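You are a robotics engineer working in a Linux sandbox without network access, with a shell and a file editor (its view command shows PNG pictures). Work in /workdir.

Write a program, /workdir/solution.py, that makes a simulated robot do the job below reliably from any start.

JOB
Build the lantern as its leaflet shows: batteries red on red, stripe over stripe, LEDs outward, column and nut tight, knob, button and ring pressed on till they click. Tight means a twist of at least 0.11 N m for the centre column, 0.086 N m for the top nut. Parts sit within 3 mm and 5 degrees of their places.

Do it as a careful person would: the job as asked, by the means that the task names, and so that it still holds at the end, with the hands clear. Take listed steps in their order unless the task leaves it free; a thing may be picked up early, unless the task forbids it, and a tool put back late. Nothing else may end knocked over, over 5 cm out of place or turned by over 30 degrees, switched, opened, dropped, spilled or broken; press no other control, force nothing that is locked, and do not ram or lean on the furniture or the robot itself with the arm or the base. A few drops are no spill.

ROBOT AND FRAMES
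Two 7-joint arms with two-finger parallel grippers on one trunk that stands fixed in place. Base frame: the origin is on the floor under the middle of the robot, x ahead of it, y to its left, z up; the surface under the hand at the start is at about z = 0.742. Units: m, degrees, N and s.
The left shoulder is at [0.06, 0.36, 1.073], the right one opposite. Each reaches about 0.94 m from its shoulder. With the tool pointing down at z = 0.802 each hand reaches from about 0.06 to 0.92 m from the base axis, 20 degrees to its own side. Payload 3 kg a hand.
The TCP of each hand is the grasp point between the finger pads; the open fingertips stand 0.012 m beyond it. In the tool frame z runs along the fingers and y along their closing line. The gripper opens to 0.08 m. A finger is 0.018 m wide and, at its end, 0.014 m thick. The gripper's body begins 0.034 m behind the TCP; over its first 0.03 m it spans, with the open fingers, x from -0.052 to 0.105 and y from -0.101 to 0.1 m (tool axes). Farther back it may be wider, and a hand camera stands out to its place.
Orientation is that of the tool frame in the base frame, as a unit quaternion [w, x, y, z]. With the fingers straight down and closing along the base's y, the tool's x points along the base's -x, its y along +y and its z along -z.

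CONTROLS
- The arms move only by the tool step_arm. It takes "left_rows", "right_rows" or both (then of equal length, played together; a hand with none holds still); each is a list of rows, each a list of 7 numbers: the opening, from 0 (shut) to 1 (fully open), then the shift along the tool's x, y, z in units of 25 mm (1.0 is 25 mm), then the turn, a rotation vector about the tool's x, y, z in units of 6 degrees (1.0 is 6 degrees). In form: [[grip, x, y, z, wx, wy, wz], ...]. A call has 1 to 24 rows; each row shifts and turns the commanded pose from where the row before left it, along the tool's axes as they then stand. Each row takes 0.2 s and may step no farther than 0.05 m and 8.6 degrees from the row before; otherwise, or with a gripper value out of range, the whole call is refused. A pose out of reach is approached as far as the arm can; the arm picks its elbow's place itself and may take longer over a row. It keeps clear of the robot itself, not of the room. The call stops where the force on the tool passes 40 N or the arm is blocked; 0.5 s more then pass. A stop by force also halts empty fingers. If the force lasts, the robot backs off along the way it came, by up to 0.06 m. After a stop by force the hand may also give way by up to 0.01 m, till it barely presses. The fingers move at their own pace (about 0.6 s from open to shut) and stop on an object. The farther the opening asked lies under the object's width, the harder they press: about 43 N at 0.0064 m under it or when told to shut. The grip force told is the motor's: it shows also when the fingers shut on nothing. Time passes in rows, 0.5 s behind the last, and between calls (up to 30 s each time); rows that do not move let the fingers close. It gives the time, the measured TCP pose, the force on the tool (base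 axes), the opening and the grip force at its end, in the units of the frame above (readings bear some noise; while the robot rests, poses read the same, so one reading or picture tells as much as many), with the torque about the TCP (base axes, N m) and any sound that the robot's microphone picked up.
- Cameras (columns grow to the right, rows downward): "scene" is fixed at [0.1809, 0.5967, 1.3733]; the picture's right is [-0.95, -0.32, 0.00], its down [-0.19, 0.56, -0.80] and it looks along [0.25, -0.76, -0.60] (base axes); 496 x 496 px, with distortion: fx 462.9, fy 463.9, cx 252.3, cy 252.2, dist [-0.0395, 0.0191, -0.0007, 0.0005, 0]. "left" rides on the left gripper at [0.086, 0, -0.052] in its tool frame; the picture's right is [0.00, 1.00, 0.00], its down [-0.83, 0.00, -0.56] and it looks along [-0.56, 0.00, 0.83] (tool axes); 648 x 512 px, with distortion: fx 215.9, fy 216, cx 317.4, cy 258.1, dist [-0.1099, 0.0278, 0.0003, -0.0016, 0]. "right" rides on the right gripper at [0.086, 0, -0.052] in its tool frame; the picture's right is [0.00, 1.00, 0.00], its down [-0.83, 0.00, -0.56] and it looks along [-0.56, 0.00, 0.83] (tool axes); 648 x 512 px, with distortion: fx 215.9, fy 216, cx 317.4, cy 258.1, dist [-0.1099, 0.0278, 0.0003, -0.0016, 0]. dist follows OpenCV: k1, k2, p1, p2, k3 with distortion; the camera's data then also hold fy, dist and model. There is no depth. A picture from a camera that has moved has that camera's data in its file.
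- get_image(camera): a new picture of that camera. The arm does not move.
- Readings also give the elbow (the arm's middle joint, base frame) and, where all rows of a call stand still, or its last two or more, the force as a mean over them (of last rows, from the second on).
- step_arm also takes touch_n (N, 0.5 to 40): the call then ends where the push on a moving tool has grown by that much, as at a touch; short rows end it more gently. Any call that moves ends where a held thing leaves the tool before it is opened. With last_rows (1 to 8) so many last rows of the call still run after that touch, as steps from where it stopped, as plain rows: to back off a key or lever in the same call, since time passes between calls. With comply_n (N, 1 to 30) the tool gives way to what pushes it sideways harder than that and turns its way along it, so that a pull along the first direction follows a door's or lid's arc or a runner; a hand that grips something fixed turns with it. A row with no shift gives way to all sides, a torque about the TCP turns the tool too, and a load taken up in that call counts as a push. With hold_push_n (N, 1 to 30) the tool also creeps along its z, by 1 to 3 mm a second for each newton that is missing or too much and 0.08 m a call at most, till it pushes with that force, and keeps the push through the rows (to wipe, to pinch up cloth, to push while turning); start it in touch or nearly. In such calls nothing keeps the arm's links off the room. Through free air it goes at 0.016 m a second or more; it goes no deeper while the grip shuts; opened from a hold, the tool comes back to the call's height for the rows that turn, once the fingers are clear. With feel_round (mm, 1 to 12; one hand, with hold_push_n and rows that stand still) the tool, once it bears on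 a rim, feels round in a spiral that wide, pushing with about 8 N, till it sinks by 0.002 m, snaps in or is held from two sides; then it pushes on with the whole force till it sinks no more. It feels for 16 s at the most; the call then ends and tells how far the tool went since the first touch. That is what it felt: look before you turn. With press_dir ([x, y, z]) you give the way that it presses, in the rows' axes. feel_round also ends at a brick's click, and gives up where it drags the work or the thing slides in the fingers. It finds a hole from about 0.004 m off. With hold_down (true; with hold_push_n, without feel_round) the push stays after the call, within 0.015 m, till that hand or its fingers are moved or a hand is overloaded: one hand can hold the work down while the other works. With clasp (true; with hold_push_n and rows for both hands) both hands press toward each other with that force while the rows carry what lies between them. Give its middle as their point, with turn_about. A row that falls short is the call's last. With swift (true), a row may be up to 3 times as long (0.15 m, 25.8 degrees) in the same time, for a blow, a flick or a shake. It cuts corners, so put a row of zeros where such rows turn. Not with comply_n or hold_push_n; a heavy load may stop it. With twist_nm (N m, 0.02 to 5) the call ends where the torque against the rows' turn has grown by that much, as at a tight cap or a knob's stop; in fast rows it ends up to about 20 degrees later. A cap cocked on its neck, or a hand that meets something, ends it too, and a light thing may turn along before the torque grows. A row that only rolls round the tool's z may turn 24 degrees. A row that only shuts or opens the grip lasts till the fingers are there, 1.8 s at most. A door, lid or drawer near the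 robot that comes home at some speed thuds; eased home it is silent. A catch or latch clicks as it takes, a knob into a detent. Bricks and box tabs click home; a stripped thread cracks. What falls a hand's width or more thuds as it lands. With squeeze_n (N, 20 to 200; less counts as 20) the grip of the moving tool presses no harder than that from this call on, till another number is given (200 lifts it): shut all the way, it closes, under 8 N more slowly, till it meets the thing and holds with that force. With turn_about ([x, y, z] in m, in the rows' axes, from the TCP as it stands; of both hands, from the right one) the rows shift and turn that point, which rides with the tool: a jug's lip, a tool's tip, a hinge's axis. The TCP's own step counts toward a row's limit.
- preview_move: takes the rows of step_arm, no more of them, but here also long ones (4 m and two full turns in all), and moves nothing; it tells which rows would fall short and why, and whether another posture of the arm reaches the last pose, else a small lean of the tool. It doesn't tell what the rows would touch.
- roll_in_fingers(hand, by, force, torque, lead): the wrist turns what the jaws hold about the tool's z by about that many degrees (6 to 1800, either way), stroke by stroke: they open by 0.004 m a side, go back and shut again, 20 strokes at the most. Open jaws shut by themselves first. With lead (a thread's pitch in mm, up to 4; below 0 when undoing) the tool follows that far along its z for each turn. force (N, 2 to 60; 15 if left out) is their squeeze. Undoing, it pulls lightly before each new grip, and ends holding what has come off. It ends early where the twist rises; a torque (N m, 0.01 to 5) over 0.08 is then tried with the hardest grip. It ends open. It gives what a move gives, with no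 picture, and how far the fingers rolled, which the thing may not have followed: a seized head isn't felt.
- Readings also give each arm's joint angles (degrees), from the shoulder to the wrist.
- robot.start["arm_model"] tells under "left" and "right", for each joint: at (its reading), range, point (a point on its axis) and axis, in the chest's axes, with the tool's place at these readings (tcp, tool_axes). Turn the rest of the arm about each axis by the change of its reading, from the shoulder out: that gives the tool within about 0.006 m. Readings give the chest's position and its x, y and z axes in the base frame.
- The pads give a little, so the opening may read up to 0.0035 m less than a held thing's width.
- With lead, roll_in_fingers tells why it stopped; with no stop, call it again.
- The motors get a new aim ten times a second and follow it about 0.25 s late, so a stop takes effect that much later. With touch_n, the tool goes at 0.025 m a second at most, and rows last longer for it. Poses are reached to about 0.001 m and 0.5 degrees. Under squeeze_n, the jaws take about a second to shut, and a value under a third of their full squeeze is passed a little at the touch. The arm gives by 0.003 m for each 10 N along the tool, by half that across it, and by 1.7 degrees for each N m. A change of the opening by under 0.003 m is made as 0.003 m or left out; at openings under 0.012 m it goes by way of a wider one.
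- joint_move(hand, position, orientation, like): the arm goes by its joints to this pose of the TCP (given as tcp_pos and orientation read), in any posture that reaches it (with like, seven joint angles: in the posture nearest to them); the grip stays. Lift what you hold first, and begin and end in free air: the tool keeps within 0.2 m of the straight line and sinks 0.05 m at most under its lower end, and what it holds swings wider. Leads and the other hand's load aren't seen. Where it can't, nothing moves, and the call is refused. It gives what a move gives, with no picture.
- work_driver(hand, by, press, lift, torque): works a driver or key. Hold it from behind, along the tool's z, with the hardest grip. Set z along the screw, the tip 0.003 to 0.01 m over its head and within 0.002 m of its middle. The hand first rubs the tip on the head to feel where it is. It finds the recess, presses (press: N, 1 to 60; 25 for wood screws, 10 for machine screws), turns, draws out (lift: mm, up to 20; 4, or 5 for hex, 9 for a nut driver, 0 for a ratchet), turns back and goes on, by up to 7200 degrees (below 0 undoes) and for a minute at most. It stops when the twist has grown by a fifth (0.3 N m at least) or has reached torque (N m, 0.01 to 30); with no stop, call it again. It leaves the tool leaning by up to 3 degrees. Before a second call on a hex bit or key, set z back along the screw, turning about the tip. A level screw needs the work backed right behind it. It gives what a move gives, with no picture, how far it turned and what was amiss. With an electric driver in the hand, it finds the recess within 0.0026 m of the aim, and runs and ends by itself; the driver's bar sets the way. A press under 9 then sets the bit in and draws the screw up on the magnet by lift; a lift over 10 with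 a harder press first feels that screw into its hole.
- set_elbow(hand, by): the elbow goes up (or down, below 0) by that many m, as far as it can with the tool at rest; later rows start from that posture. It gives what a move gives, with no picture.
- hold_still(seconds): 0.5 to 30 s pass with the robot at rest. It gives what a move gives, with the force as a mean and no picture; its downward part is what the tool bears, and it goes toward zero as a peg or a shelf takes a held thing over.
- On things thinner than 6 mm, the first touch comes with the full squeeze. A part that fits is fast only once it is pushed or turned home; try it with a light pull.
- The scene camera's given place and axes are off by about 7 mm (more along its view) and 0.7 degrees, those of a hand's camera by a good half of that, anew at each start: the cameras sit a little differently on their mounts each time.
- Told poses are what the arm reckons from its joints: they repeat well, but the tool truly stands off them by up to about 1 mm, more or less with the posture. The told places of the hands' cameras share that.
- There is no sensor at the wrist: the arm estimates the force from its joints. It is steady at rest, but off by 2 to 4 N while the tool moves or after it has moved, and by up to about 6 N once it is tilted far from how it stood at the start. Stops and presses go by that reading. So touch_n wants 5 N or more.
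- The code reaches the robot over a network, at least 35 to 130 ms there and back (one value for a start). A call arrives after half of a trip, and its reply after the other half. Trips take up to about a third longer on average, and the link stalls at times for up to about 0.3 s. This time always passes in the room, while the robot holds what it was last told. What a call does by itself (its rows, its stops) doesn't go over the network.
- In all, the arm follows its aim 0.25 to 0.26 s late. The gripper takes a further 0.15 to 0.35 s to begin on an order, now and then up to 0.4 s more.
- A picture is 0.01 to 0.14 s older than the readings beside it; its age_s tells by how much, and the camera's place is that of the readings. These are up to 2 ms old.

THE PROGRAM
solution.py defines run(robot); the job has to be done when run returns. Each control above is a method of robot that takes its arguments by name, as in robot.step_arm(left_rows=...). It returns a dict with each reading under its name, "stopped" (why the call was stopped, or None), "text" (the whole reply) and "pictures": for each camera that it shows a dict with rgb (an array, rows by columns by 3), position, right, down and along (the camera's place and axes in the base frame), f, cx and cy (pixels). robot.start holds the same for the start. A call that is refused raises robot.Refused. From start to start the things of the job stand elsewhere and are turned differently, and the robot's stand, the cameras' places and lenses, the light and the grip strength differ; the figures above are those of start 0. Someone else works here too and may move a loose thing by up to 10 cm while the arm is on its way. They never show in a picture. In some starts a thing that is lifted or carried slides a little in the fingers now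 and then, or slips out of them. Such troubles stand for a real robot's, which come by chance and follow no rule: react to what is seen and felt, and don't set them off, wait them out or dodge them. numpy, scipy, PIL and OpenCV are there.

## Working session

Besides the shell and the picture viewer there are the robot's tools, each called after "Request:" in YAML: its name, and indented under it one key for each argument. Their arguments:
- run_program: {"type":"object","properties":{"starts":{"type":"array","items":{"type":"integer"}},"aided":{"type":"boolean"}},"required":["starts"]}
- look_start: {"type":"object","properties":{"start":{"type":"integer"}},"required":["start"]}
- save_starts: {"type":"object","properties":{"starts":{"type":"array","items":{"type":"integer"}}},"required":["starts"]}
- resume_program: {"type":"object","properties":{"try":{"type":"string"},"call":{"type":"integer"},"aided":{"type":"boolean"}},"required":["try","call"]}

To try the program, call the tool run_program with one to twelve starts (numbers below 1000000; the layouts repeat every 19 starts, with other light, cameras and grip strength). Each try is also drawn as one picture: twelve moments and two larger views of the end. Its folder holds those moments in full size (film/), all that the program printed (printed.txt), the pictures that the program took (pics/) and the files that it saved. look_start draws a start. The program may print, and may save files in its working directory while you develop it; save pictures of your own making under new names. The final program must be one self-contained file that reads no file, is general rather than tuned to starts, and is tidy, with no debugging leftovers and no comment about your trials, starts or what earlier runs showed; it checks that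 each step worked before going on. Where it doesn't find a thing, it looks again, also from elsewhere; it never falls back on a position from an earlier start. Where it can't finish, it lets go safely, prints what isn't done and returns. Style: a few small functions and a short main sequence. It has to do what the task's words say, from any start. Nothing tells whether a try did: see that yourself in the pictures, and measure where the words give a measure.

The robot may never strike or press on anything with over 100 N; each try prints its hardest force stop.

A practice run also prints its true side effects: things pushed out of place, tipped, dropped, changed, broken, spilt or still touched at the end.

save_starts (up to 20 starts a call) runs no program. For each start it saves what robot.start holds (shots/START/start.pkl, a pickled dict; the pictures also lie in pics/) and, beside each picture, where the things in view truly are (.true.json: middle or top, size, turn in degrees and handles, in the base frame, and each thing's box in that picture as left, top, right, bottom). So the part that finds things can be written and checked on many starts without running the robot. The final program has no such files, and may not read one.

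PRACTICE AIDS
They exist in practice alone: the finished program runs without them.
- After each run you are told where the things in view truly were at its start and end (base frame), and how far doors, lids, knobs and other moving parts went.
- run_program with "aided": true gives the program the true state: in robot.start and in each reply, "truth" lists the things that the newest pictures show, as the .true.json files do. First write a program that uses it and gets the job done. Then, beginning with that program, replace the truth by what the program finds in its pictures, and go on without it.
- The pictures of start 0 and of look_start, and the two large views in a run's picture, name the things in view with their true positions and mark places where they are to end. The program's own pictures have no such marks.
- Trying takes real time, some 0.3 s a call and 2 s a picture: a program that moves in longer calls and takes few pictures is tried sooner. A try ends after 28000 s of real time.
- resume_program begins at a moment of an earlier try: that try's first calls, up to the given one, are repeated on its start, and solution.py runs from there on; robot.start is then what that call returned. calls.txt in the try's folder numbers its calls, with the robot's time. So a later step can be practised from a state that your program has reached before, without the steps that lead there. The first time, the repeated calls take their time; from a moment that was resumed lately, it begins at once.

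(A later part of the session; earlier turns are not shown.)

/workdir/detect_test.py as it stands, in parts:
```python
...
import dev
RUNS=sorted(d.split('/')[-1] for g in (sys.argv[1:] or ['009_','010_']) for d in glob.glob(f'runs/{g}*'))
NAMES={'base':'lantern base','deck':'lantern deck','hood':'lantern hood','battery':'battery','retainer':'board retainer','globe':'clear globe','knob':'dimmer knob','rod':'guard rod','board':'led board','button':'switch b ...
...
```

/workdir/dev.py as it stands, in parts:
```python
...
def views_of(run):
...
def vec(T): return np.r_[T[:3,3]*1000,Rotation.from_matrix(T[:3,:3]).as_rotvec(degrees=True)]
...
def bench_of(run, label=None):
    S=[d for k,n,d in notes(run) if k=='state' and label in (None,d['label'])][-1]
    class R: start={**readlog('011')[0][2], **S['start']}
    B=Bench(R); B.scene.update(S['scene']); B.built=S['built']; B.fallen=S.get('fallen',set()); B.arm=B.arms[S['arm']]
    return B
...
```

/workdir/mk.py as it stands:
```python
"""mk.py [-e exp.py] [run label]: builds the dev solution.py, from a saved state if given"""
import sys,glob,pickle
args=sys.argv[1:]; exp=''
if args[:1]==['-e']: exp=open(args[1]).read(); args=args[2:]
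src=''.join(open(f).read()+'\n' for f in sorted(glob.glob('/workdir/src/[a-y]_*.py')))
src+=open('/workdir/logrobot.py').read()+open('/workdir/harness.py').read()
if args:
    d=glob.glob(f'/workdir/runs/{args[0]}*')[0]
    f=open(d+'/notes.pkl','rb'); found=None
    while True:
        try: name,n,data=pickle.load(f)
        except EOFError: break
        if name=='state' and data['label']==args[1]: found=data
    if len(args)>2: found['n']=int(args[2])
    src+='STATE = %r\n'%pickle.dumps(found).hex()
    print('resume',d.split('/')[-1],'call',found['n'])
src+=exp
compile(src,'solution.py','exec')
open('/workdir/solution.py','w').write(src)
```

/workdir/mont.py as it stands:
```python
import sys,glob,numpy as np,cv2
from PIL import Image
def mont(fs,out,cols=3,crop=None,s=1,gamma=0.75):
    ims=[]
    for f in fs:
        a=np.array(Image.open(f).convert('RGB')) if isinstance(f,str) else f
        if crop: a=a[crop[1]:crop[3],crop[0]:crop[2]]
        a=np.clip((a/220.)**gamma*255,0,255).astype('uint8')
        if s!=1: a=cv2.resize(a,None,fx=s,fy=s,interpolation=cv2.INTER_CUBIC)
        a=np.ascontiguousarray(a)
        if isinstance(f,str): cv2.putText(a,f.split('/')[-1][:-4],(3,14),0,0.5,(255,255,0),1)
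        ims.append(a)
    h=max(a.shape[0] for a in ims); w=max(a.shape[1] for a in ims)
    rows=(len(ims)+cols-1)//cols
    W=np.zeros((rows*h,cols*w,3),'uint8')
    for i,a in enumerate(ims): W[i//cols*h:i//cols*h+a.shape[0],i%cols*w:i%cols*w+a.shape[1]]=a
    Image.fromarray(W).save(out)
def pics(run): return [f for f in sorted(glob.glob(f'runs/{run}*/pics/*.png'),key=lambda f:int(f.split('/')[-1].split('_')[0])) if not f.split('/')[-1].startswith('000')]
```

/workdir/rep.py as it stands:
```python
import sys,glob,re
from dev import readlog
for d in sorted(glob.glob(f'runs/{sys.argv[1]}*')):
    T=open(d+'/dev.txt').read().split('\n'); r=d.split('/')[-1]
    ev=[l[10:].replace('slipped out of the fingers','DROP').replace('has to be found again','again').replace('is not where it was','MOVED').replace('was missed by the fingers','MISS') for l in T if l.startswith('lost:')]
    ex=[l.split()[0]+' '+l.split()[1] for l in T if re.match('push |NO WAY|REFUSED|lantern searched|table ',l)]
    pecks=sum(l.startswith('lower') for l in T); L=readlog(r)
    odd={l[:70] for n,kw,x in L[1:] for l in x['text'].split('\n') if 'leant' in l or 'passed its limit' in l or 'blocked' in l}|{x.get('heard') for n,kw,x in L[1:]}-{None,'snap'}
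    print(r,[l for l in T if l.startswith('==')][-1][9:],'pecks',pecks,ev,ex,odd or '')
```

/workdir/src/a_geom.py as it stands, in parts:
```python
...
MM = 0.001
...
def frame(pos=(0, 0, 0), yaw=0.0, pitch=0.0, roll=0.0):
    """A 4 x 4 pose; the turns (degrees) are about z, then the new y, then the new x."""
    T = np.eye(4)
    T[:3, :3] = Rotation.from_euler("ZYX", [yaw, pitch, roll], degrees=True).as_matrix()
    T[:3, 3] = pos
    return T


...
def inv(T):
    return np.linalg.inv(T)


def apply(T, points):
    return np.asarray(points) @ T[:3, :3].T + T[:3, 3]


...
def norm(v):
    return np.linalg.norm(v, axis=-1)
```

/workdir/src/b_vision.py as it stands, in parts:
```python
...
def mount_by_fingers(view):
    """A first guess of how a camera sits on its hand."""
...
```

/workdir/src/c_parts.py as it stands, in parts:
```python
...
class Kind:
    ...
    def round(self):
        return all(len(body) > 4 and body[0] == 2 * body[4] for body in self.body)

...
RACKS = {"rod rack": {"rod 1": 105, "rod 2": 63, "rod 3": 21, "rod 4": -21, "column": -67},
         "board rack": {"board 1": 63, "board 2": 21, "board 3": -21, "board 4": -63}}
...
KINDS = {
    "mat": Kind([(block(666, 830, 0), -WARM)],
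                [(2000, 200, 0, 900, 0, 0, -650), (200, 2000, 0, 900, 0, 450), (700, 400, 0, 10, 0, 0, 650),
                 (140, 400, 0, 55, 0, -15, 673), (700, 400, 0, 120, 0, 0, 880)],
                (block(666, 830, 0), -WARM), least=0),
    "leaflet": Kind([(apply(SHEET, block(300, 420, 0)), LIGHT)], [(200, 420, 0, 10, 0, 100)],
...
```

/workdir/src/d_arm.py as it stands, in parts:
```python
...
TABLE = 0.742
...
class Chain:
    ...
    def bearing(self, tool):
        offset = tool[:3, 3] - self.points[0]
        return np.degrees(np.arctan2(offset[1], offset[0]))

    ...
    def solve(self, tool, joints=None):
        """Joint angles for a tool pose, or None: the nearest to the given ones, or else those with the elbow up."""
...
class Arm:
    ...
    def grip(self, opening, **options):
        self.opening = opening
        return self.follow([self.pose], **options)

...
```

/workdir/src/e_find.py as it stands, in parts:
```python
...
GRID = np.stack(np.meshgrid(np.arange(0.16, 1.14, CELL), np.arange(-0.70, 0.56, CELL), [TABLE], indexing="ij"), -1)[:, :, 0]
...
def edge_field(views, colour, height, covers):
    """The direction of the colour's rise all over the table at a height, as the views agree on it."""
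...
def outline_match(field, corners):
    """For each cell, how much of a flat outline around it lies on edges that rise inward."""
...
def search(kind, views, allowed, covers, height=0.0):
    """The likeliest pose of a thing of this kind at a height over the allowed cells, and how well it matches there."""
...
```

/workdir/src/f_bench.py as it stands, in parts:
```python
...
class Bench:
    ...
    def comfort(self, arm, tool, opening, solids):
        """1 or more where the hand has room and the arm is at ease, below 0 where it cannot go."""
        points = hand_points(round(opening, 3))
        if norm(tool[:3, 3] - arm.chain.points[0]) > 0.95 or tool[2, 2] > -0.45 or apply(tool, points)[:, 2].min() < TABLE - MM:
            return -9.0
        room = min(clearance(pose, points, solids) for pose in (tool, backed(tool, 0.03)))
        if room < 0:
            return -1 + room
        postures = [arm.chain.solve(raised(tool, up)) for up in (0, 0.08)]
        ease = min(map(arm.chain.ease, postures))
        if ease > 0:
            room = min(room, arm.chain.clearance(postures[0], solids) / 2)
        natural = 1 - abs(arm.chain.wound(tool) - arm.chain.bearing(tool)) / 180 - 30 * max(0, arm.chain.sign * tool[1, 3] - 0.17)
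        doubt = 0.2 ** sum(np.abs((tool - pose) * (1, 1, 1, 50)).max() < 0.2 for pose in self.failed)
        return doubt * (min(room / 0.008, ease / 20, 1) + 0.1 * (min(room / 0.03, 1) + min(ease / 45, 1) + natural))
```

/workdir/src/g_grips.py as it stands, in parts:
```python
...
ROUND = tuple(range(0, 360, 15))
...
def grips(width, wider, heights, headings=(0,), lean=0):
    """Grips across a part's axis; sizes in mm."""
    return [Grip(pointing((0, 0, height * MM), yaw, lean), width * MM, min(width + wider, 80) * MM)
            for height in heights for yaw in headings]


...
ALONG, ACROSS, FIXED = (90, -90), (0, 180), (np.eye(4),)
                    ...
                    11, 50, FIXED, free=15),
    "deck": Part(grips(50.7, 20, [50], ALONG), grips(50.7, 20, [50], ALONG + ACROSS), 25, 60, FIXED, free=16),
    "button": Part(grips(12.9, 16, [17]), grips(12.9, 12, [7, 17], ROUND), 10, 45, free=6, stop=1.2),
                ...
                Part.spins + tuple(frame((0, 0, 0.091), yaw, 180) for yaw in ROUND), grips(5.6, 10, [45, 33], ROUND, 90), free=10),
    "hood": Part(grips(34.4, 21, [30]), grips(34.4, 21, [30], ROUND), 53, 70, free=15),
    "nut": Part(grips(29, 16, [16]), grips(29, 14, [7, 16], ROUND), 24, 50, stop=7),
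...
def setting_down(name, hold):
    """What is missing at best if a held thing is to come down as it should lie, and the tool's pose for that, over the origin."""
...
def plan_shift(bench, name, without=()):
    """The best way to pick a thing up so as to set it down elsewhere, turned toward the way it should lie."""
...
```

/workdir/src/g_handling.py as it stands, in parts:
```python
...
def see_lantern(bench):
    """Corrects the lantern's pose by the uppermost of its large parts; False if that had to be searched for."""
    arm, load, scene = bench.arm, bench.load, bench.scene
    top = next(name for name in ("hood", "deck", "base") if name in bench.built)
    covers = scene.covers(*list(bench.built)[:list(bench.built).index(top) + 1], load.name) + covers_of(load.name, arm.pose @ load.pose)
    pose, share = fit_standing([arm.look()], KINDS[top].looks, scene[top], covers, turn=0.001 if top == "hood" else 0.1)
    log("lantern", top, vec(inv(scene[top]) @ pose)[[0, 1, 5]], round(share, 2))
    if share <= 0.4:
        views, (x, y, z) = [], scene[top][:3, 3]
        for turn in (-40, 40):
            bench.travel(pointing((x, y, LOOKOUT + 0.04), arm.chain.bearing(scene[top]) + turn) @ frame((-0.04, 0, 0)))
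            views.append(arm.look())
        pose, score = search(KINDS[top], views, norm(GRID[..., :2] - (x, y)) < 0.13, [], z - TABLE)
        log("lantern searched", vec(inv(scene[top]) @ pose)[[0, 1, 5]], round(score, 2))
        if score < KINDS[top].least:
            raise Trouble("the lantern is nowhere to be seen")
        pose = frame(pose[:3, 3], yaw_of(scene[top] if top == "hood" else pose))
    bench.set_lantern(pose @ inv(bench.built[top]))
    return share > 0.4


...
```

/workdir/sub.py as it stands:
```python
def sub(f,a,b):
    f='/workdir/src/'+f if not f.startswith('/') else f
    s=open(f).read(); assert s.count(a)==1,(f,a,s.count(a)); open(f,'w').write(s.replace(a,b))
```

```bash
cd /workdir && python3 - <<'E'
from sub import sub
sub('g_grips.py','grips(34.4, 21, [30], ROUND), 53','grips(34.4, 21, [30, 33], ROUND), 53')
sub('g_grips.py','grips(50.7, 20, [50], ALONG + ACROSS)','grips(50.7, 20, [50, 54], ALONG + ACROSS)')
sub('f_bench.py','''        if norm(tool[:3, 3] - arm.chain.points[0]) > 0.95 or tool[2, 2] > -0.45 or apply(tool, points)[:, 2].min() < TABLE - MM:
''','''        too_far = norm(tool[:3, 3] - arm.chain.points[0]) > 0.95 or arm.chain.sign * arm.chain.bearing(tool) > 66
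        if too_far or tool[2, 2] > -0.45 or apply(tool, points)[:, 2].min() < TABLE - MM:
''')
E
python3 - <<'E'
from dev import *
B=bench_of('040_start65','rod 4')
p=plan_shift(B,'hood'); print(p.worth,p.arm and p.arm.side,p.grip and (vec(p.grip.pose),setting_down('hood',inv(p.grip.pose))[0], p.arm.chain.solve(B.scene['hood']@p.grip.pose)))
B.scene['deck']=B.scene.pop('hood')@frame(yaw=20); B.built={}
p=plan_shift(B,'deck'); print(p.worth,p.arm and p.arm.side,p.grip and (vec(p.grip.pose),setting_down('deck',inv(p.grip.pose))[0], p.arm.chain.solve(B.scene['deck']@p.grip.pose)))
E
```

```text
4.699335645526128 right (array([  -0.  ,   -0.  ,   33.  ,  -40.27, -150.31,   -8.93]), np.float64(2.5), array([-22.91,   9.41,   0.  , 163.84,   5.37,  31.72,   1.53]))
4.5943881003274045 right (array([   0.  ,    0.  ,   54.  , -100.84, -100.84,  -41.77]), np.float64(4.500001207418269), array([-35.41,  12.74,   0.  , 155.48,  29.04,  55.05,   8.03]))
```

```bash
cd /workdir && grep -h "^lantern hood\|^lantern searched" runs/03[78]*/dev.txt runs/040*/dev.txt | sed 's/  */ /g' | awk '{printf "%s; ", $0}' | sed 's/lantern //g' | fold -w 200; echo; grep -h "^lantern deck\|^lantern base" runs/03[78]*/dev.txt runs/040*/dev.txt | awk '{print $NF}' | sort -n | head -12 | tr '\n' ' '; echo; grep -h "^see " runs/03[78]*/dev.txt runs/040*/dev.txt | awk '{print $NF, $2}' | sort -n | head -40 | tr '\n' ';'
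```

```text
hood [-0.98 0.06 -0. ] 0.42; hood [ 1.71 -0.66 0. ] 0.66; hood [-0.98 -0.05 -0. ] 0.91; hood [-0.06 -0.06 0. ] 0.95; hood [ 1.63 0.52 -0. ] 0.94; hood [-0.96 0.47 -0. ] 0.55; hood [2.06 1.11 0. ] 0.77
; hood [-0.75 0.09 0. ] 0.68; hood [ 1.89 0.41 -0. ] 0.9; hood [-0.93 0.2 -0. ] 0.73; hood [ 2.07 -0.82 0. ] 1.0; hood [-1.07 -0.24 0. ] 0.53; hood [-0.51 0.31 -0. ] 0.96; hood [0.25 0.23 0. ] 0.98; h
ood [-0.55 -0.38 0. ] 0.97; hood [-0.78 -0.66 -0. ] 0.93; hood [1.59 0.67 0. ] 0.98; hood [ 0.07 -0.04 -0. ] 0.86; hood [-1.19 -0.14 0. ] 0.92; hood [ 2.18 0.32 -0. ] 0.99; hood [-2.04 0.35 -0. ] 0.47
; hood [ 2.14 -0.48 -0. ] 0.84; hood [ 0.19 0.62 -0. ] 0.52; hood [ 2.53 0.29 -0. ] 0.91; hood [-0.22 0.36 0. ] 0.95; hood [ 2.3 1.16 -0. ] 1.0; hood [ 0.72 -0.58 0. ] 0.66; hood [ 0.06 0.55 -0. ] 0.5
6; hood [ 1.23 -1.6 -0. ] 0.95; hood [-0.17 -0.27 -0. ] 0.92; hood [ 1.23 -3.08 -0. ] 1.0; hood [-0.7 -0.02 -0. ] 0.67; hood [2.49 0.49 0. ] 1.0; hood [-0.57 -0.61 -0. ] 0.74; hood [0.96 1.95 0. ] 1.0
; hood [-0.02 -0.18 -0. ] 1.0; hood [ 0.06 0.25 -0. ] 0.51; hood [ 0.89 -1.87 -0. ] 0.92; hood [-0.81 0.32 0. ] 0.49; hood [ 1.86 -1.88 0. ] 0.94; hood [0.27 0.91 0. ] 0.53; hood [0.32 0.26 0. ] 0.56;
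 hood [ 2.03 0.68 -0. ] 0.99; hood [-0.31 -0.07 0. ] 1.0; hood [-0.32 1.11 -0. ] 0.5; hood [-0.22 -2.63 -0. ] 0.92; hood [-1.42 -0.3 -0. ] 0.82; hood [-0. 0.06 -0. ] 0.84; hood [ 2.01 -0.29 -0. ] 1.0;
 hood [-0.89 -0.16 -0. ] 0.84; hood [ 2.96 1.13 -0. ] 1.0; 
0.62 0.62 0.64 0.66 0.67 0.67 0.68 0.7 0.7 0.72 0.72 0.73 
0.0 button;0.0 button;0.0 button;0.01 retainer;0.01 retainer;0.02 globe;0.03 knob;0.04 battery;0.05 base;0.05 battery;0.06 battery;0.11 base;0.18 knob;0.24 globe;0.34 retainer;0.45 battery;0.49 battery;0.49 battery;0.49 hood;0.5 battery;0.51 battery;0.52 battery;0.53 battery;0.53 battery;0.53 hood;0.53 hood;0.53 hood;0.54 battery;0.54 battery;0.54 battery;0.54 hood;0.55 battery;0.55 battery;0.55 battery;0.55 battery;0.56 battery;0.56 battery;0.56 battery;0.56 board;0.57 battery;
```

```bash
cd /workdir && python3 - <<'E'
from sub import sub
sub('g_handling.py','''    if share <= 0.4:
''','''    sure = share > 0.33 and norm((pose - scene[top])[:3, 3]) < 0.005
    if share <= 0.33:
''')
sub('g_handling.py','''    return share > 0.4
''','''    return sure
''')
sub('g_handling.py','False if that had to be searched for.','False if that was far off.')
E
python3 mk.py
```

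```text
(no output)
```

Request:
run_program:
  starts: [66,70,71,72,73,74,75,76,77,78]
  aided: true

```text
start 66: the program ran to its end; ended at 1565 s after 603 calls; force stops 0; side effects: none; picture: runs/041_start66/film.png
truly, at the start (base frame, m): lantern base middle [0.608, -0.043, 0.752], turned -124.0 degrees; battery middle [0.427, 0.146, 0.759], turned 112.0 degrees; battery middle [0.692, 0.321, 0.759], turned 127.0 degrees; lantern deck middle [0.542, 0.314, 0.768], turned -85.0 degrees; led board middle [0.641, 0.318, 0.783], turned -90.0 degrees; led board middle [0.639, 0.276, 0.783], turned -90.0 degrees; led board middle [0.639, 0.234, 0.783], turned -90.0 degrees; led board middle [0.639, 0.192, 0.783], turned -90.0 degrees; guard rod middle [0.665, -0.16, 0.794], turned -90.0 degrees; guard rod middle [0.665, -0.202, 0.794], turned -90.0 degrees; guard rod middle [0.665, -0.244, 0.794], turned -90.0 degrees; guard rod middle [0.665, -0.286, 0.794], turned -90.0 degrees; board retainer middle [0.405, -0.38, 0.749], turned -22.0 degrees; clear globe middle [0.758, -0.375, 0.788], turned -141.0 degrees; lantern hood middle [0.53, -0.299, 0.756], turned -60.0 degrees; dimmer knob middle [0.701, -0.214, 0.749], turned -146.0 degrees
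truly, at the end (base frame, m): lantern base middle [0.501, 0.0, 0.752], turned -129.0 degrees; lantern deck middle [0.501, 0.0, 0.778], turned -129.0 degrees; guard rod middle [0.496, 0.044, 0.834], turned -84.0 degrees; guard rod middle [0.457, -0.004, 0.834], turned 96.0 degrees; clear globe middle [0.501, 0.0, 0.834], turned -104.0 degrees; lantern hood middle [0.501, 0.0, 0.887], turned -39.0 degrees; dimmer knob middle [0.47, 0.025, 0.795], turned -124.0 degrees; switch button middle [0.532, -0.025, 0.795], turned 43.0 degrees; centre column middle [0.501, 0.0, 0.837], turned -56.0 degrees; top nut middle [0.501, 0.0, 0.907], turned -69.0 degrees; hanging ring middle [0.501, 0.0, 0.94], turned -129.0 degrees
ALL DONE

start 70: the program ran to its end; ended at 1574 s after 611 calls; force stops 0; side effects: none; picture: runs/041_start70/film.png
truly, at the start (base frame, m): lantern base middle [0.58, -0.054, 0.752], turned 89.0 degrees; battery middle [0.565, 0.155, 0.759], turned 63.0 degrees; battery middle [0.552, 0.065, 0.759], turned 151.0 degrees; lantern deck middle [0.436, 0.031, 0.768], turned 163.0 degrees; led board middle [0.641, 0.268, 0.783], turned -90.0 degrees; led board middle [0.639, 0.226, 0.783], turned -90.0 degrees; led board middle [0.639, 0.184, 0.783], turned -90.0 degrees; led board middle [0.639, 0.142, 0.783], turned -90.0 degrees; guard rod middle [0.665, -0.21, 0.794], turned -90.0 degrees; guard rod middle [0.665, -0.252, 0.794], turned -90.0 degrees; guard rod middle [0.665, -0.294, 0.794], turned -90.0 degrees; guard rod middle [0.665, -0.336, 0.794], turned -90.0 degrees; board retainer middle [0.708, -0.115, 0.749], turned 86.0 degrees; clear globe middle [0.419, -0.155, 0.788], turned -64.0 degrees; lantern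 hood middle [0.575, -0.303, 0.756], turned -97.0 degrees; dimmer knob middle [0.617, 0.024, 0.749], turned 102.0 degrees
truly, at the end (base frame, m): lantern base middle [0.58, -0.052, 0.752], turned 74.0 degrees; lantern deck middle [0.581, -0.052, 0.778], turned 74.0 degrees; led board middle [0.568, -0.049, 0.827], turned -106.0 degrees; led board middle [0.584, -0.04, 0.827], turned 164.0 degrees; guard rod middle [0.559, -0.014, 0.834], turned -61.0 degrees; guard rod middle [0.543, -0.074, 0.834], turned 30.0 degrees; guard rod middle [0.619, -0.031, 0.834], turned -61.0 degrees; board retainer middle [0.58, -0.052, 0.863], turned 91.0 degrees; clear globe middle [0.581, -0.052, 0.834], turned -64.0 degrees; lantern hood middle [0.58, -0.052, 0.887], turned -75.0 degrees; dimmer knob middle [0.619, -0.063, 0.795], turned -138.0 degrees; switch button middle [0.542, -0.042, 0.795], turned 161.0 degrees; centre column middle [0.58, -0.052, 0.837], turned -92.0 degrees; top nut middle [0.58, -0.052, 0.907], turned -65.0 degrees; hanging ring middle [0.58, -0.052, 0.94], turned -106.0 degrees
ALL DONE

start 71: the program crashed; ended at 28 s after 18 calls; force stops 0; side effects: none; picture: runs/041_start71/film.png
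truly, at the start (base frame, m): lantern base middle [0.505, -0.177, 0.752], turned 4.0 degrees; battery middle [0.668, -0.054, 0.759], turned -106.0 degrees; battery middle [0.389, -0.152, 0.759], turned -160.0 degrees; lantern deck middle [0.358, 0.157, 0.768], turned 120.0 degrees; led board middle [0.591, 0.218, 0.783], turned -90.0 degrees; led board middle [0.589, 0.176, 0.783], turned -90.0 degrees; led board middle [0.589, 0.134, 0.783], turned -90.0 degrees; led board middle [0.589, 0.092, 0.783], turned -90.0 degrees; guard rod middle [0.615, -0.26, 0.794], turned -90.0 degrees; guard rod middle [0.615, -0.302, 0.794], turned -90.0 degrees; guard rod middle [0.615, -0.344, 0.794], turned -90.0 degrees; guard rod middle [0.615, -0.386, 0.794], turned -90.0 degrees; board retainer middle [0.617, -0.182, 0.749], turned -35.0 degrees; clear globe middle [0.784, -0.437, 0.788], turned 129.0 degrees; lantern hood middle [0.409, -0.467, 0.756], turned -10.0 degrees; dimmer knob middle [0.723, 0.155, 0.749], turned -163.0 degrees
truly, at the end (base frame, m): lantern base middle [0.505, -0.177, 0.752], turned 4.0 degrees; battery middle [0.668, -0.054, 0.759], turned -106.0 degrees; battery middle [0.389, -0.152, 0.759], turned -160.0 degrees; lantern deck middle [0.358, 0.157, 0.768], turned 120.0 degrees; led board middle [0.591, 0.218, 0.783], turned -90.0 degrees; led board middle [0.589, 0.176, 0.783], turned -90.0 degrees; led board middle [0.589, 0.134, 0.783], turned -90.0 degrees; led board middle [0.589, 0.092, 0.783], turned -90.0 degrees; guard rod middle [0.615, -0.26, 0.794], turned -90.0 degrees; guard rod middle [0.615, -0.302, 0.794], turned -90.0 degrees; guard rod middle [0.615, -0.344, 0.794], turned -90.0 degrees; guard rod middle [0.615,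 -0.386, 0.794], turned -90.0 degrees; board retainer middle [0.617, -0.182, 0.749], turned -35.0 degrees; clear globe middle [0.784, -0.437, 0.788], turned 129.0 degrees; lantern hood middle [0.409, -0.467, 0.756], turned -10.0 degrees; dimmer knob middle [0.723, 0.155, 0.749], turned -163.0 degrees
Traceback (most recent call last):
  File "solution.py", line 1833, in run
    B, first = begin(robot); k = first
               ~~~~~^^^^^^^
  File "solution.py", line 1820, in begin
    B = Bench(robot); B.survey(); save_state(B, 0); return B, 0
                      ~~~~~~~~^^
  File "solution.py", line 936, in survey
    self.look_again([name for name in (*RACKS, *LOOSE) if name not in self.scene], sum(views, []))
    ~~~~~~~~~~~~~~~^^^^^^^^^^^^^^^^^^^^^^^^^^^^^^^^^^^^^^^^^^^^^^^^^^^^^^^^^^^^^^^^^^^^^^^^^^^^^^^
  File "solution.py", line 943, in look_again
    self.travel(pointing((x, y, LOOKOUT), yaw, -15))
    ~~~~~~~~~~~^^^^^^^^^^^^^^^^^^^^^^^^^^^^^^^^^^^^^
  File "solution.py", line 1066, in travel
    self.travel(goal, solids, patient=False)
    ~~~~~~~~~~~^^^^^^^^^^^^^^^^^^^^^^^^^^^^^
  File "solution.py", line 1063, in travel
    raise Trouble("there is no clear way for the arm")
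<run_path>.Trouble: there is no clear way for the arm

start 72: the program ran to its end; ended at 1800 s after 679 calls; force stops 0; side effects: none; picture: runs/041_start72/film.png
truly, at the start (base frame, m): lantern base middle [0.579, -0.057, 0.752], turned -14.0 degrees; battery middle [0.479, 0.035, 0.759], turned 98.0 degrees; battery middle [0.627, 0.15, 0.759], turned -165.0 degrees; lantern deck middle [0.49, 0.154, 0.768], turned 27.0 degrees; led board middle [0.691, 0.268, 0.783], turned -90.0 degrees; led board middle [0.689, 0.226, 0.783], turned -90.0 degrees; led board middle [0.689, 0.184, 0.783], turned -90.0 degrees; led board middle [0.689, 0.142, 0.783], turned -90.0 degrees; guard rod middle [0.715, -0.21, 0.794], turned -90.0 degrees; guard rod middle [0.715, -0.252, 0.794], turned -90.0 degrees; guard rod middle [0.715, -0.294, 0.794], turned -90.0 degrees; guard rod middle [0.715, -0.336, 0.794], turned -90.0 degrees; board retainer middle [0.445, -0.105, 0.749], turned -6.0 degrees; clear globe middle [0.648, -0.213, 0.788], turned 172.0 degrees; lantern hood middle [0.529, -0.263, 0.756], turned 8.0 degrees; dimmer knob middle [0.612, 0.233, 0.749], turned -130.0 degrees
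truly, at the end (base frame, m): lantern base middle [0.578, -0.056, 0.752], turned -20.0 degrees; lantern deck middle [0.578, -0.056, 0.778], turned -20.0 degrees; clear globe middle [0.578, -0.056, 0.834], turned -175.0 degrees; lantern hood middle [0.578, -0.056, 0.887], turned 17.0 degrees; dimmer knob middle [0.565, -0.093, 0.795], turned 120.0 degrees; centre column middle [0.578, -0.056, 0.837], turned -67.0 degrees; top nut middle [0.578, -0.056, 0.907], turned -32.0 degrees; hanging ring middle [0.578, -0.056, 0.94], turned -20.0 degrees
ALL DONE

start 73: the program ran to its end; ended at 1526 s after 582 calls; force stops 0; side effects: none; picture: runs/041_start73/film.png
truly, at the start (base frame, m): lantern base middle [0.713, -0.131, 0.752], turned -12.0 degrees; battery middle [0.469, 0.087, 0.759], turned -90.0 degrees; battery middle [0.831, 0.127, 0.759], turned -142.0 degrees; lantern deck middle [0.565, 0.047, 0.768], turned -11.0 degrees; led board middle [0.691, 0.218, 0.783], turned -90.0 degrees; led board middle [0.689, 0.176, 0.783], turned -90.0 degrees; led board middle [0.689, 0.134, 0.783], turned -90.0 degrees; led board middle [0.689, 0.092, 0.783], turned -90.0 degrees; guard rod middle [0.715, -0.26, 0.794], turned -90.0 degrees; guard rod middle [0.715, -0.302, 0.794], turned -90.0 degrees; guard rod middle [0.715, -0.344, 0.794], turned -90.0 degrees; guard rod middle [0.715, -0.386, 0.794], turned -90.0 degrees; board retainer middle [0.569, -0.149, 0.749], turned -55.0 degrees; clear globe middle [0.782, -0.516, 0.788], turned 71.0 degrees; lantern hood middle [0.553, -0.516, 0.756], turned -174.0 degrees; dimmer knob middle [0.767, -0.252, 0.749], turned -130.0 degrees
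truly, at the end (base frame, m): lantern base middle [0.622, -0.077, 0.752], turned -35.0 degrees; lantern deck middle [0.622, -0.077, 0.778], turned -35.0 degrees; clear globe middle [0.622, -0.077, 0.834], turned 108.0 degrees; lantern hood middle [0.622, -0.078, 0.887], turned -136.0 degrees; dimmer knob middle [0.599, -0.11, 0.795], turned -93.0 degrees; centre column middle [0.622, -0.077, 0.837], turned -78.0 degrees; top nut middle [0.622, -0.077, 0.907], turned -24.0 degrees; hanging ring middle [0.622, -0.077, 0.94], turned -35.0 degrees
ALL DONE

start 74: the program ran to its end; ended at 1434 s after 547 calls; force stops 0; side effects: none; picture: runs/041_start74/film.png
truly, at the start (base frame, m): lantern base middle [0.517, -0.094, 0.752], turned 40.0 degrees; battery middle [0.698, 0.176, 0.759], turned -100.0 degrees; battery middle [0.492, -0.22, 0.759], turned 138.0 degrees; lantern deck middle [0.481, 0.153, 0.768], turned 136.0 degrees; led board middle [0.641, 0.268, 0.783], turned -90.0 degrees; led board middle [0.639, 0.226, 0.783], turned -90.0 degrees; led board middle [0.639, 0.184, 0.783], turned -90.0 degrees; led board middle [0.639, 0.142, 0.783], turned -90.0 degrees; guard rod middle [0.665, -0.21, 0.794], turned -90.0 degrees; guard rod middle [0.665, -0.252, 0.794], turned -90.0 degrees; guard rod middle [0.665, -0.294, 0.794], turned -90.0 degrees; guard rod middle [0.665, -0.336, 0.794], turned -90.0 degrees; board retainer middle [0.367, -0.21, 0.749], turned 106.0 degrees; clear globe middle [0.607, -0.413, 0.788], turned 100.0 degrees; lantern hood middle [0.403, -0.413, 0.756], turned 104.0 degrees; dimmer knob middle [0.693, 0.03, 0.749], turned 35.0 degrees
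truly, at the end (base frame, m): lantern base middle [0.477, -0.046, 0.752], turned 18.0 degrees; lantern deck middle [0.478, -0.046, 0.778], turned 18.0 degrees; clear globe middle [0.477, -0.046, 0.834], turned 133.0 degrees; lantern hood middle [0.477, -0.046, 0.887], turned 151.0 degrees; dimmer knob middle [0.49, -0.084, 0.795], turned -7.0 degrees; centre column middle [0.477, -0.046, 0.837], turned -64.0 degrees; top nut middle [0.477, -0.046, 0.907], turned -76.0 degrees; hanging ring middle [0.477, -0.046, 0.94], turned 17.0 degrees
ALL DONE

start 75: the program ran to its end; ended at 1503 s after 634 calls; force stops 0; side effects: none; picture: runs/041_start75/film.png
truly, at the start (base frame, m): lantern base middle [0.563, 0.032, 0.752], turned -77.0 degrees; battery middle [0.78, 0.284, 0.759], turned 15.0 degrees; battery middle [0.388, 0.333, 0.759], turned -16.0 degrees; lantern deck middle [0.513, 0.384, 0.768], turned 86.0 degrees; led board middle [0.591, 0.368, 0.783], turned -90.0 degrees; led board middle [0.589, 0.326, 0.783], turned -90.0 degrees; led board middle [0.589, 0.284, 0.783], turned -90.0 degrees; led board middle [0.589, 0.242, 0.783], turned -90.0 degrees; guard rod middle [0.615, -0.11, 0.794], turned -90.0 degrees; guard rod middle [0.615, -0.152, 0.794], turned -90.0 degrees; guard rod middle [0.615, -0.194, 0.794], turned -90.0 degrees; guard rod middle [0.615, -0.236, 0.794], turned -90.0 degrees; board retainer middle [0.559, -0.164, 0.749], turned -61.0 degrees; clear globe middle [0.426, -0.353, 0.788], turned 166.0 degrees; lantern hood middle [0.349, -0.198, 0.756], turned 14.0 degrees; dimmer knob middle [0.344, 0.019, 0.749], turned -143.0 degrees
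truly, at the end (base frame, m): lantern base middle [0.418, -0.041, 0.752], turned -94.0 degrees; lantern deck middle [0.418, -0.041, 0.778], turned -94.0 degrees; guard rod middle [0.385, -0.07, 0.834], turned 117.0 degrees; clear globe middle [0.418, -0.04, 0.834], turned -150.0 degrees; lantern hood middle [0.417, -0.04, 0.887], turned 26.0 degrees; dimmer knob middle [0.378, -0.038, 0.795], turned -147.0 degrees; centre column middle [0.418, -0.041, 0.837], turned -70.0 degrees; top nut middle [0.418, -0.041, 0.907], turned 161.0 degrees; hanging ring middle [0.418, -0.041, 0.94], turned -94.0 degrees
ALL DONE

start 76: the program ran to its end; ended at 1591 s after 621 calls; force stops 0; side effects: none; picture: runs/041_start76/film.png
truly, at the start (base frame, m): lantern base middle [0.55, -0.152, 0.752], turned 22.0 degrees; battery middle [0.348, -0.056, 0.759], turned -165.0 degrees; battery middle [0.427, -0.167, 0.759], turned -133.0 degrees; lantern deck middle [0.337, 0.119, 0.768], turned 37.0 degrees; led board middle [0.591, 0.168, 0.783], turned -90.0 degrees; led board middle [0.589, 0.126, 0.783], turned -90.0 degrees; led board middle [0.589, 0.084, 0.783], turned -90.0 degrees; led board middle [0.589, 0.042, 0.783], turned -90.0 degrees; guard rod middle [0.615, -0.31, 0.794], turned -90.0 degrees; guard rod middle [0.615, -0.352, 0.794], turned -90.0 degrees; guard rod middle [0.615, -0.394, 0.794], turned -90.0 degrees; guard rod middle [0.615, -0.436, 0.794], turned -90.0 degrees; board retainer middle [0.349, -0.345, 0.749], turned 29.0 degrees; clear globe middle [0.532, -0.536, 0.788], turned 29.0 degrees; lantern hood middle [0.501, -0.361, 0.756], turned -159.0 degrees; dimmer knob middle [0.49, 0.056, 0.749], turned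 -153.0 degrees
truly, at the end (base frame, m): lantern base middle [0.479, -0.042, 0.752], turned 23.0 degrees; lantern deck middle [0.478, -0.042, 0.778], turned 23.0 degrees; led board middle [0.472, -0.028, 0.827], turned -157.0 degrees; led board middle [0.49, -0.037, 0.827], turned 113.0 degrees; led board middle [0.464, -0.048, 0.827], turned -67.0 degrees; guard rod middle [0.438, -0.026, 0.834], turned -7.0 degrees; guard rod middle [0.462, -0.083, 0.834], turned -146.0 degrees; guard rod middle [0.494, -0.001, 0.834], turned 84.0 degrees; clear globe middle [0.478, -0.042, 0.834], turned 84.0 degrees; lantern hood middle [0.478, -0.042, 0.887], turned -121.0 degrees; dimmer knob middle [0.494, -0.079, 0.795], turned -84.0 degrees; switch button middle [0.462, -0.005, 0.795], turned 94.0 degrees; centre column middle [0.479, -0.042, 0.837], turned -60.0 degrees; top nut middle [0.479, -0.042, 0.907], turned -178.0 degrees; hanging ring middle [0.479, -0.042, 0.94], turned 23.0 degrees
ALL DONE

start 77: the program ran to its end; ended at 1522 s after 584 calls; force stops 0; side effects: none; picture: runs/041_start77/film.png
truly, at the start (base frame, m): lantern base middle [0.658, 0.023, 0.752], turned -101.0 degrees; battery middle [0.507, 0.183, 0.759], turned -114.0 degrees; battery middle [0.533, 0.0, 0.759], turned -86.0 degrees; lantern deck middle [0.782, 0.249, 0.768], turned -69.0 degrees; led board middle [0.691, 0.318, 0.783], turned -90.0 degrees; led board middle [0.689, 0.276, 0.783], turned -90.0 degrees; led board middle [0.689, 0.234, 0.783], turned -90.0 degrees; led board middle [0.689, 0.192, 0.783], turned -90.0 degrees; guard rod middle [0.715, -0.16, 0.794], turned -90.0 degrees; guard rod middle [0.715, -0.202, 0.794],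 turned -90.0 degrees; guard rod middle [0.715, -0.244, 0.794], turned -90.0 degrees; guard rod middle [0.715, -0.286, 0.794], turned -90.0 degrees; board retainer middle [0.598, -0.129, 0.749], turned 92.0 degrees; clear globe middle [0.518, -0.262, 0.788], turned 2.0 degrees; lantern hood middle [0.633, -0.259, 0.756], turned 89.0 degrees; dimmer knob middle [0.443, 0.107, 0.749], turned 150.0 degrees
truly, at the end (base frame, m): lantern base middle [0.661, 0.027, 0.752], turned -113.0 degrees; lantern deck middle [0.661, 0.027, 0.778], turned -113.0 degrees; led board middle [0.649, 0.032, 0.827], turned -113.0 degrees; led board middle [0.666, 0.039, 0.827], turned 157.0 degrees; guard rod middle [0.702, 0.044, 0.834], turned -154.0 degrees; guard rod middle [0.645, 0.068, 0.834], turned -68.0 degrees; guard rod middle [0.621, 0.011, 0.834], turned 112.0 degrees; board retainer middle [0.661, 0.027, 0.863], turned 85.0 degrees; clear globe middle [0.662, 0.027, 0.834], turned 11.0 degrees; lantern hood middle [0.661, 0.027, 0.887], turned 94.0 degrees; dimmer knob middle [0.624, 0.043, 0.795], turned 83.0 degrees; switch button middle [0.698, 0.011, 0.795], turned -34.0 degrees; centre column middle [0.661, 0.027, 0.837], turned -79.0 degrees; top nut middle [0.661, 0.027, 0.907], turned -172.0 degrees; hanging ring middle [0.661, 0.027, 0.94], turned -112.0 degrees
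ALL DONE

start 78: the program ran to its end; ended at 1480 s after 586 calls; force stops 0; side effects: none; picture: runs/041_start78/film.png
truly, at the start (base frame, m): lantern base middle [0.542, 0.048, 0.752], turned -174.0 degrees; battery middle [0.373, 0.167, 0.759], turned 58.0 degrees; battery middle [0.657, 0.281, 0.759], turned -91.0 degrees; lantern deck middle [0.475, 0.336, 0.768], turned 22.0 degrees; led board middle [0.591, 0.368, 0.783], turned -90.0 degrees; led board middle [0.589, 0.326, 0.783], turned -90.0 degrees; led board middle [0.589, 0.284, 0.783], turned -90.0 degrees; led board middle [0.589, 0.242, 0.783], turned -90.0 degrees; guard rod middle [0.615, -0.11, 0.794], turned -90.0 degrees; guard rod middle [0.615, -0.152, 0.794], turned -90.0 degrees; guard rod middle [0.615, -0.194, 0.794], turned -90.0 degrees; guard rod middle [0.615, -0.236, 0.794], turned -90.0 degrees; board retainer middle [0.568, 0.185, 0.749], turned -175.0 degrees; clear globe middle [0.385, -0.036, 0.788], turned -101.0 degrees; lantern hood middle [0.391, -0.298, 0.756], turned 105.0 degrees; dimmer knob middle [0.688, 0.35, 0.749], turned 12.0 degrees
truly, at the end (base frame, m): lantern base middle [0.543, 0.047, 0.752], turned -176.0 degrees; lantern deck middle [0.543, 0.046, 0.778], turned -176.0 degrees; led board middle [0.558, 0.048, 0.827], turned 93.0 degrees; led board middle [0.53, 0.046, 0.827], turned -86.0 degrees; led board middle [0.542, 0.059, 0.827], turned -176.0 degrees; guard rod middle [0.514, 0.014, 0.834], turned -131.0 degrees; guard rod middle [0.572, 0.079, 0.834], turned -132.0 degrees; guard rod middle [0.51, 0.075, 0.834], turned 34.0 degrees; board retainer middle [0.543, 0.047, 0.863], turned -127.0 degrees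; clear globe middle [0.542, 0.046, 0.834], turned -94.0 degrees; lantern hood middle [0.543, 0.047, 0.887], turned 124.0 degrees; dimmer knob middle [0.54, 0.086, 0.795], turned 75.0 degrees; switch button middle [0.545, 0.007, 0.795], turned 119.0 degrees; centre column middle [0.543, 0.047, 0.837], turned -84.0 degrees; top nut middle [0.543, 0.047, 0.907], turned -49.0 degrees; hanging ring middle [0.543, 0.047, 0.94], turned 3.0 degrees
ALL DONE
```

```bash
cd /workdir; cat runs/041_start71/dev.txt | cut -c1-200 | awk '/^arm cannot/{c++; if(c>3) next} {print}' | tail -32; mv runs/041_start71 runs/x041_start71; python3 rep.py 041 | cut -c1-420; mv runs/x041_start71 runs/041_start71
```

```text
  now home [ 479.7  -360.1  1380.3     0.18  179.89    0.  ] [  1.3 -17.   -1.   90.5  -0.3 106.4   0.3] None 3.3
  now home [ 480.1   360.1  1380.6     0.18  180.      0.36] [  0.5 -16.9  -0.3  90.4  -0.3 106.5   0. ] None 6.4
  now home [ 480.6   359.1  1379.8    -0.   -179.89    0.36] [  1.8 -16.7  -1.3  90.3  -0.2 106.5   0.4] None 18.6
  now home [ 480.   -360.4  1380.      0.36  179.77    0.  ] [  0.1 -17.1   0.   90.7  -0.1 106.1   0.2] None 28.4
find mat 0.25 [631.94 126.36   0.45]
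find leaflet 0.11 [739.4  109.27   1.41]
find deck 0.58 [355.97 154.32 120.47]
find hood 0.22 [ 506.3  -177.93    1.38]
find base 0.55 [ 506.38 -179.99    4.13]
find rod rack 0.84 [ 614.72 -366.27   -0.08]
find board rack 0.94 [589.69 154.24   0.03]
find battery 1 0.69 [ 668.69  -54.57 -105.34]
find battery 2 0.57 [ 389.88 -152.23 -160.91]
find retainer 0.82 [ 617.81 -182.02   -0.28]
find ring 0.84 [ 462.54 -332.31  106.92]
find nut 0.77 [ 664.79 -332.72   -0.01]
find button 0.81 [583.82  43.21  -0.14]
find knob 0.9 [722.39 153.66   0.14]
find globe 0.14 [610.05 516.58   0.69]
NO WAY [ 480.   -360.4  1380.      0.36  179.77    0.  ] [  0.1 -17.1   0.   90.7  -0.1 106.1   0.2] [ 720.   -270.   1045.    139.6   -97.75   18.38]
041_start66 ring 2 call 600 t 1559 cpu 36 pecks 23 [] ['table base', 'table knob', 'table nut'] 
041_start70 ring 2 call 608 t 1568 cpu 49 pecks 23 ['retainer DROP', 'hood MOVED'] ['table button', 'table retainer'] 
041_start72 ring 2 call 676 t 1794 cpu 59 pecks 25 ['nut DROP', 'nut again', 'nut again', 'nut again'] ['table battery', 'table battery', 'push nut', 'table nut', 'table nut'] 
041_start73 ring 2 call 578 t 1518 cpu 29 pecks 21 [] ['table base', 'table battery', 'table knob'] 
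041_start74 ring 2 call 544 t 1427 cpu 26 pecks 20 [] ['table base'] 
041_start75 ring 2 call 631 t 1497 cpu 28 pecks 35 [] ['table base', 'table battery', 'table hood'] 
041_start76 ring 2 call 618 t 1585 cpu 62 pecks 25 ['battery 1 DROP', 'battery 2 DROP', 'battery 2 again'] ['table base', 'table battery'] 
041_start77 ring 2 call 581 t 1516 cpu 33 pecks 27 ['board 4 DROP'] ['table rod'] 
041_start78 ring 2 call 583 t 1474 cpu 28 pecks 31 [] ['table nut'] 
```

```bash
cd /workdir && cat > a_tmp.py <<'E'
from dev import *
def one(r):
    L,V=views_of(r); V=V[:6]
    for W in (V[:3],V[3:]):
        m=mount_by_fingers(W[0])
        for v in W: v.mount=m
    K=KINDS['mat']; f=edge_field(V,K.key[1],0,[]); m=outline_match(f,K.key[0])
    c=np.unravel_index(np.argmax(m),m.shape); best=m[c]; p=GRID[c]; m[norm(GRID-p)<0.02]=0; c2=np.unravel_index(np.argmax(m),m.shape)
    rods=[t['centre'] for t in L[0][2]['truth'] if t['name']=='guard rod']
    line=f"{r[4:]} {best:.2f} {m[c2]:.2f} {((p[:2]-np.max(rods,0)[:2])*1000).round()}"
    for n in RACKS:
        pose,s=search(KINDS[n],V,True,[]); line+=f" {s:.2f} {((pose[:2,3]-p[:2])*1000).round()}"
    return line
from multiprocessing import Pool
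cv2.setNumThreads(1)
R=sorted(d.split('/')[-1] for g in ('041_','037_','040_start6') for d in glob.glob(f'runs/{g}*'))
with Pool(2) as P: print('\n'.join(P.map(one,R,1)))
E
python3 a_tmp.py
```

```text
start49 0.77 0.40 [ 21. 132.] 0.53 [ -22. -192.] 0.81 [-48. 283.]
start50 0.84 0.43 [ 19. 130.] 0.89 [ -21. -235.] 0.88 [-45. 284.]
start51 0.83 0.42 [ 19. 130.] 0.74 [ -19. -235.] 0.88 [-45. 284.]
start52 0.82 0.43 [ 21. 130.] 0.88 [ -20. -236.] 0.93 [-47. 285.]
start53 0.82 0.44 [ 21. 126.] 0.48 [ -17. -235.] 0.84 [-47. 287.]
start54 0.71 0.42 [ 19. 130.] 0.91 [ -20. -236.] 0.76 [ -20. -188.]
start55 0.77 0.41 [ 17. 130.] 0.51 [ -20. -296.] 0.91 [-45. 285.]
start56 0.77 0.42 [ 19. 128.] 0.50 [ -16. -234.] 0.76 [-44. 284.]
start57 0.80 0.44 [ 19. 130.] 0.92 [ -19. -236.] 0.81 [ -19. -188.]
start58 0.80 0.44 [ 17. 128.] 0.78 [ -19. -235.] 0.90 [-44. 284.]
start60 0.80 0.43 [ 19. 130.] 0.51 [ -18. -235.] 0.88 [-45. 284.]
start61 0.80 0.42 [ 19. 130.] 0.89 [ -20. -236.] 0.88 [-45. 286.]
start63 0.81 0.43 [ 21. 130.] 0.74 [ -19. -235.] 0.86 [-48. 284.]
start65 0.78 0.44 [ 19. 130.] 0.86 [ -22. -233.] 0.79 [ -22. -185.]
start66 0.81 0.44 [ 19. 130.] 0.84 [ -21. -237.] 0.86 [-44. 284.]
start67 0.76 0.40 [ 19. 128.] 0.86 [ -19. -232.] 0.86 [-46. 286.]
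start68 0.77 0.40 [ 19. 128.] 0.49 [ -16. -237.] 0.84 [-48. 284.]
start69 0.83 0.43 [ 19. 130.] 0.87 [ -19. -236.] 0.87 [-45. 285.]
start66 0.81 0.44 [ 19. 130.] 0.81 [ -21. -237.] 0.86 [-44. 284.]
start70 0.82 0.43 [ 21. 130.] 0.79 [ -20. -236.] 0.87 [-46. 286.]
start71 0.82 0.43 [ 17. 128.] 0.84 [ -20. -235.] 0.83 [-44. 286.]
start72 0.82 0.41 [ 19. 128.] 0.51 [ -18. -235.] 0.72 [-44. 288.]
start73 0.71 0.41 [ 19. 126.] 0.60 [ -18. -233.] 0.85 [-45. 286.]
start74 0.76 0.42 [ 19. 130.] 0.91 [ -20. -236.] 0.93 [-45. 284.]
start75 0.78 0.43 [ 19. 132.] 0.84 [ -21. -236.] 0.75 [-45. 282.]
start76 0.80 0.45 [ 21. 130.] 0.93 [ -21. -235.] 0.92 [-46. 285.]
start77 0.79 0.43 [ 21. 126.] 0.44 [ -17. -230.] 0.66 [-45. 286.]
start78 0.80 0.41 [ 21. 132.] 0.81 [ -18. -234.] 0.87 [-49. 282.]
```

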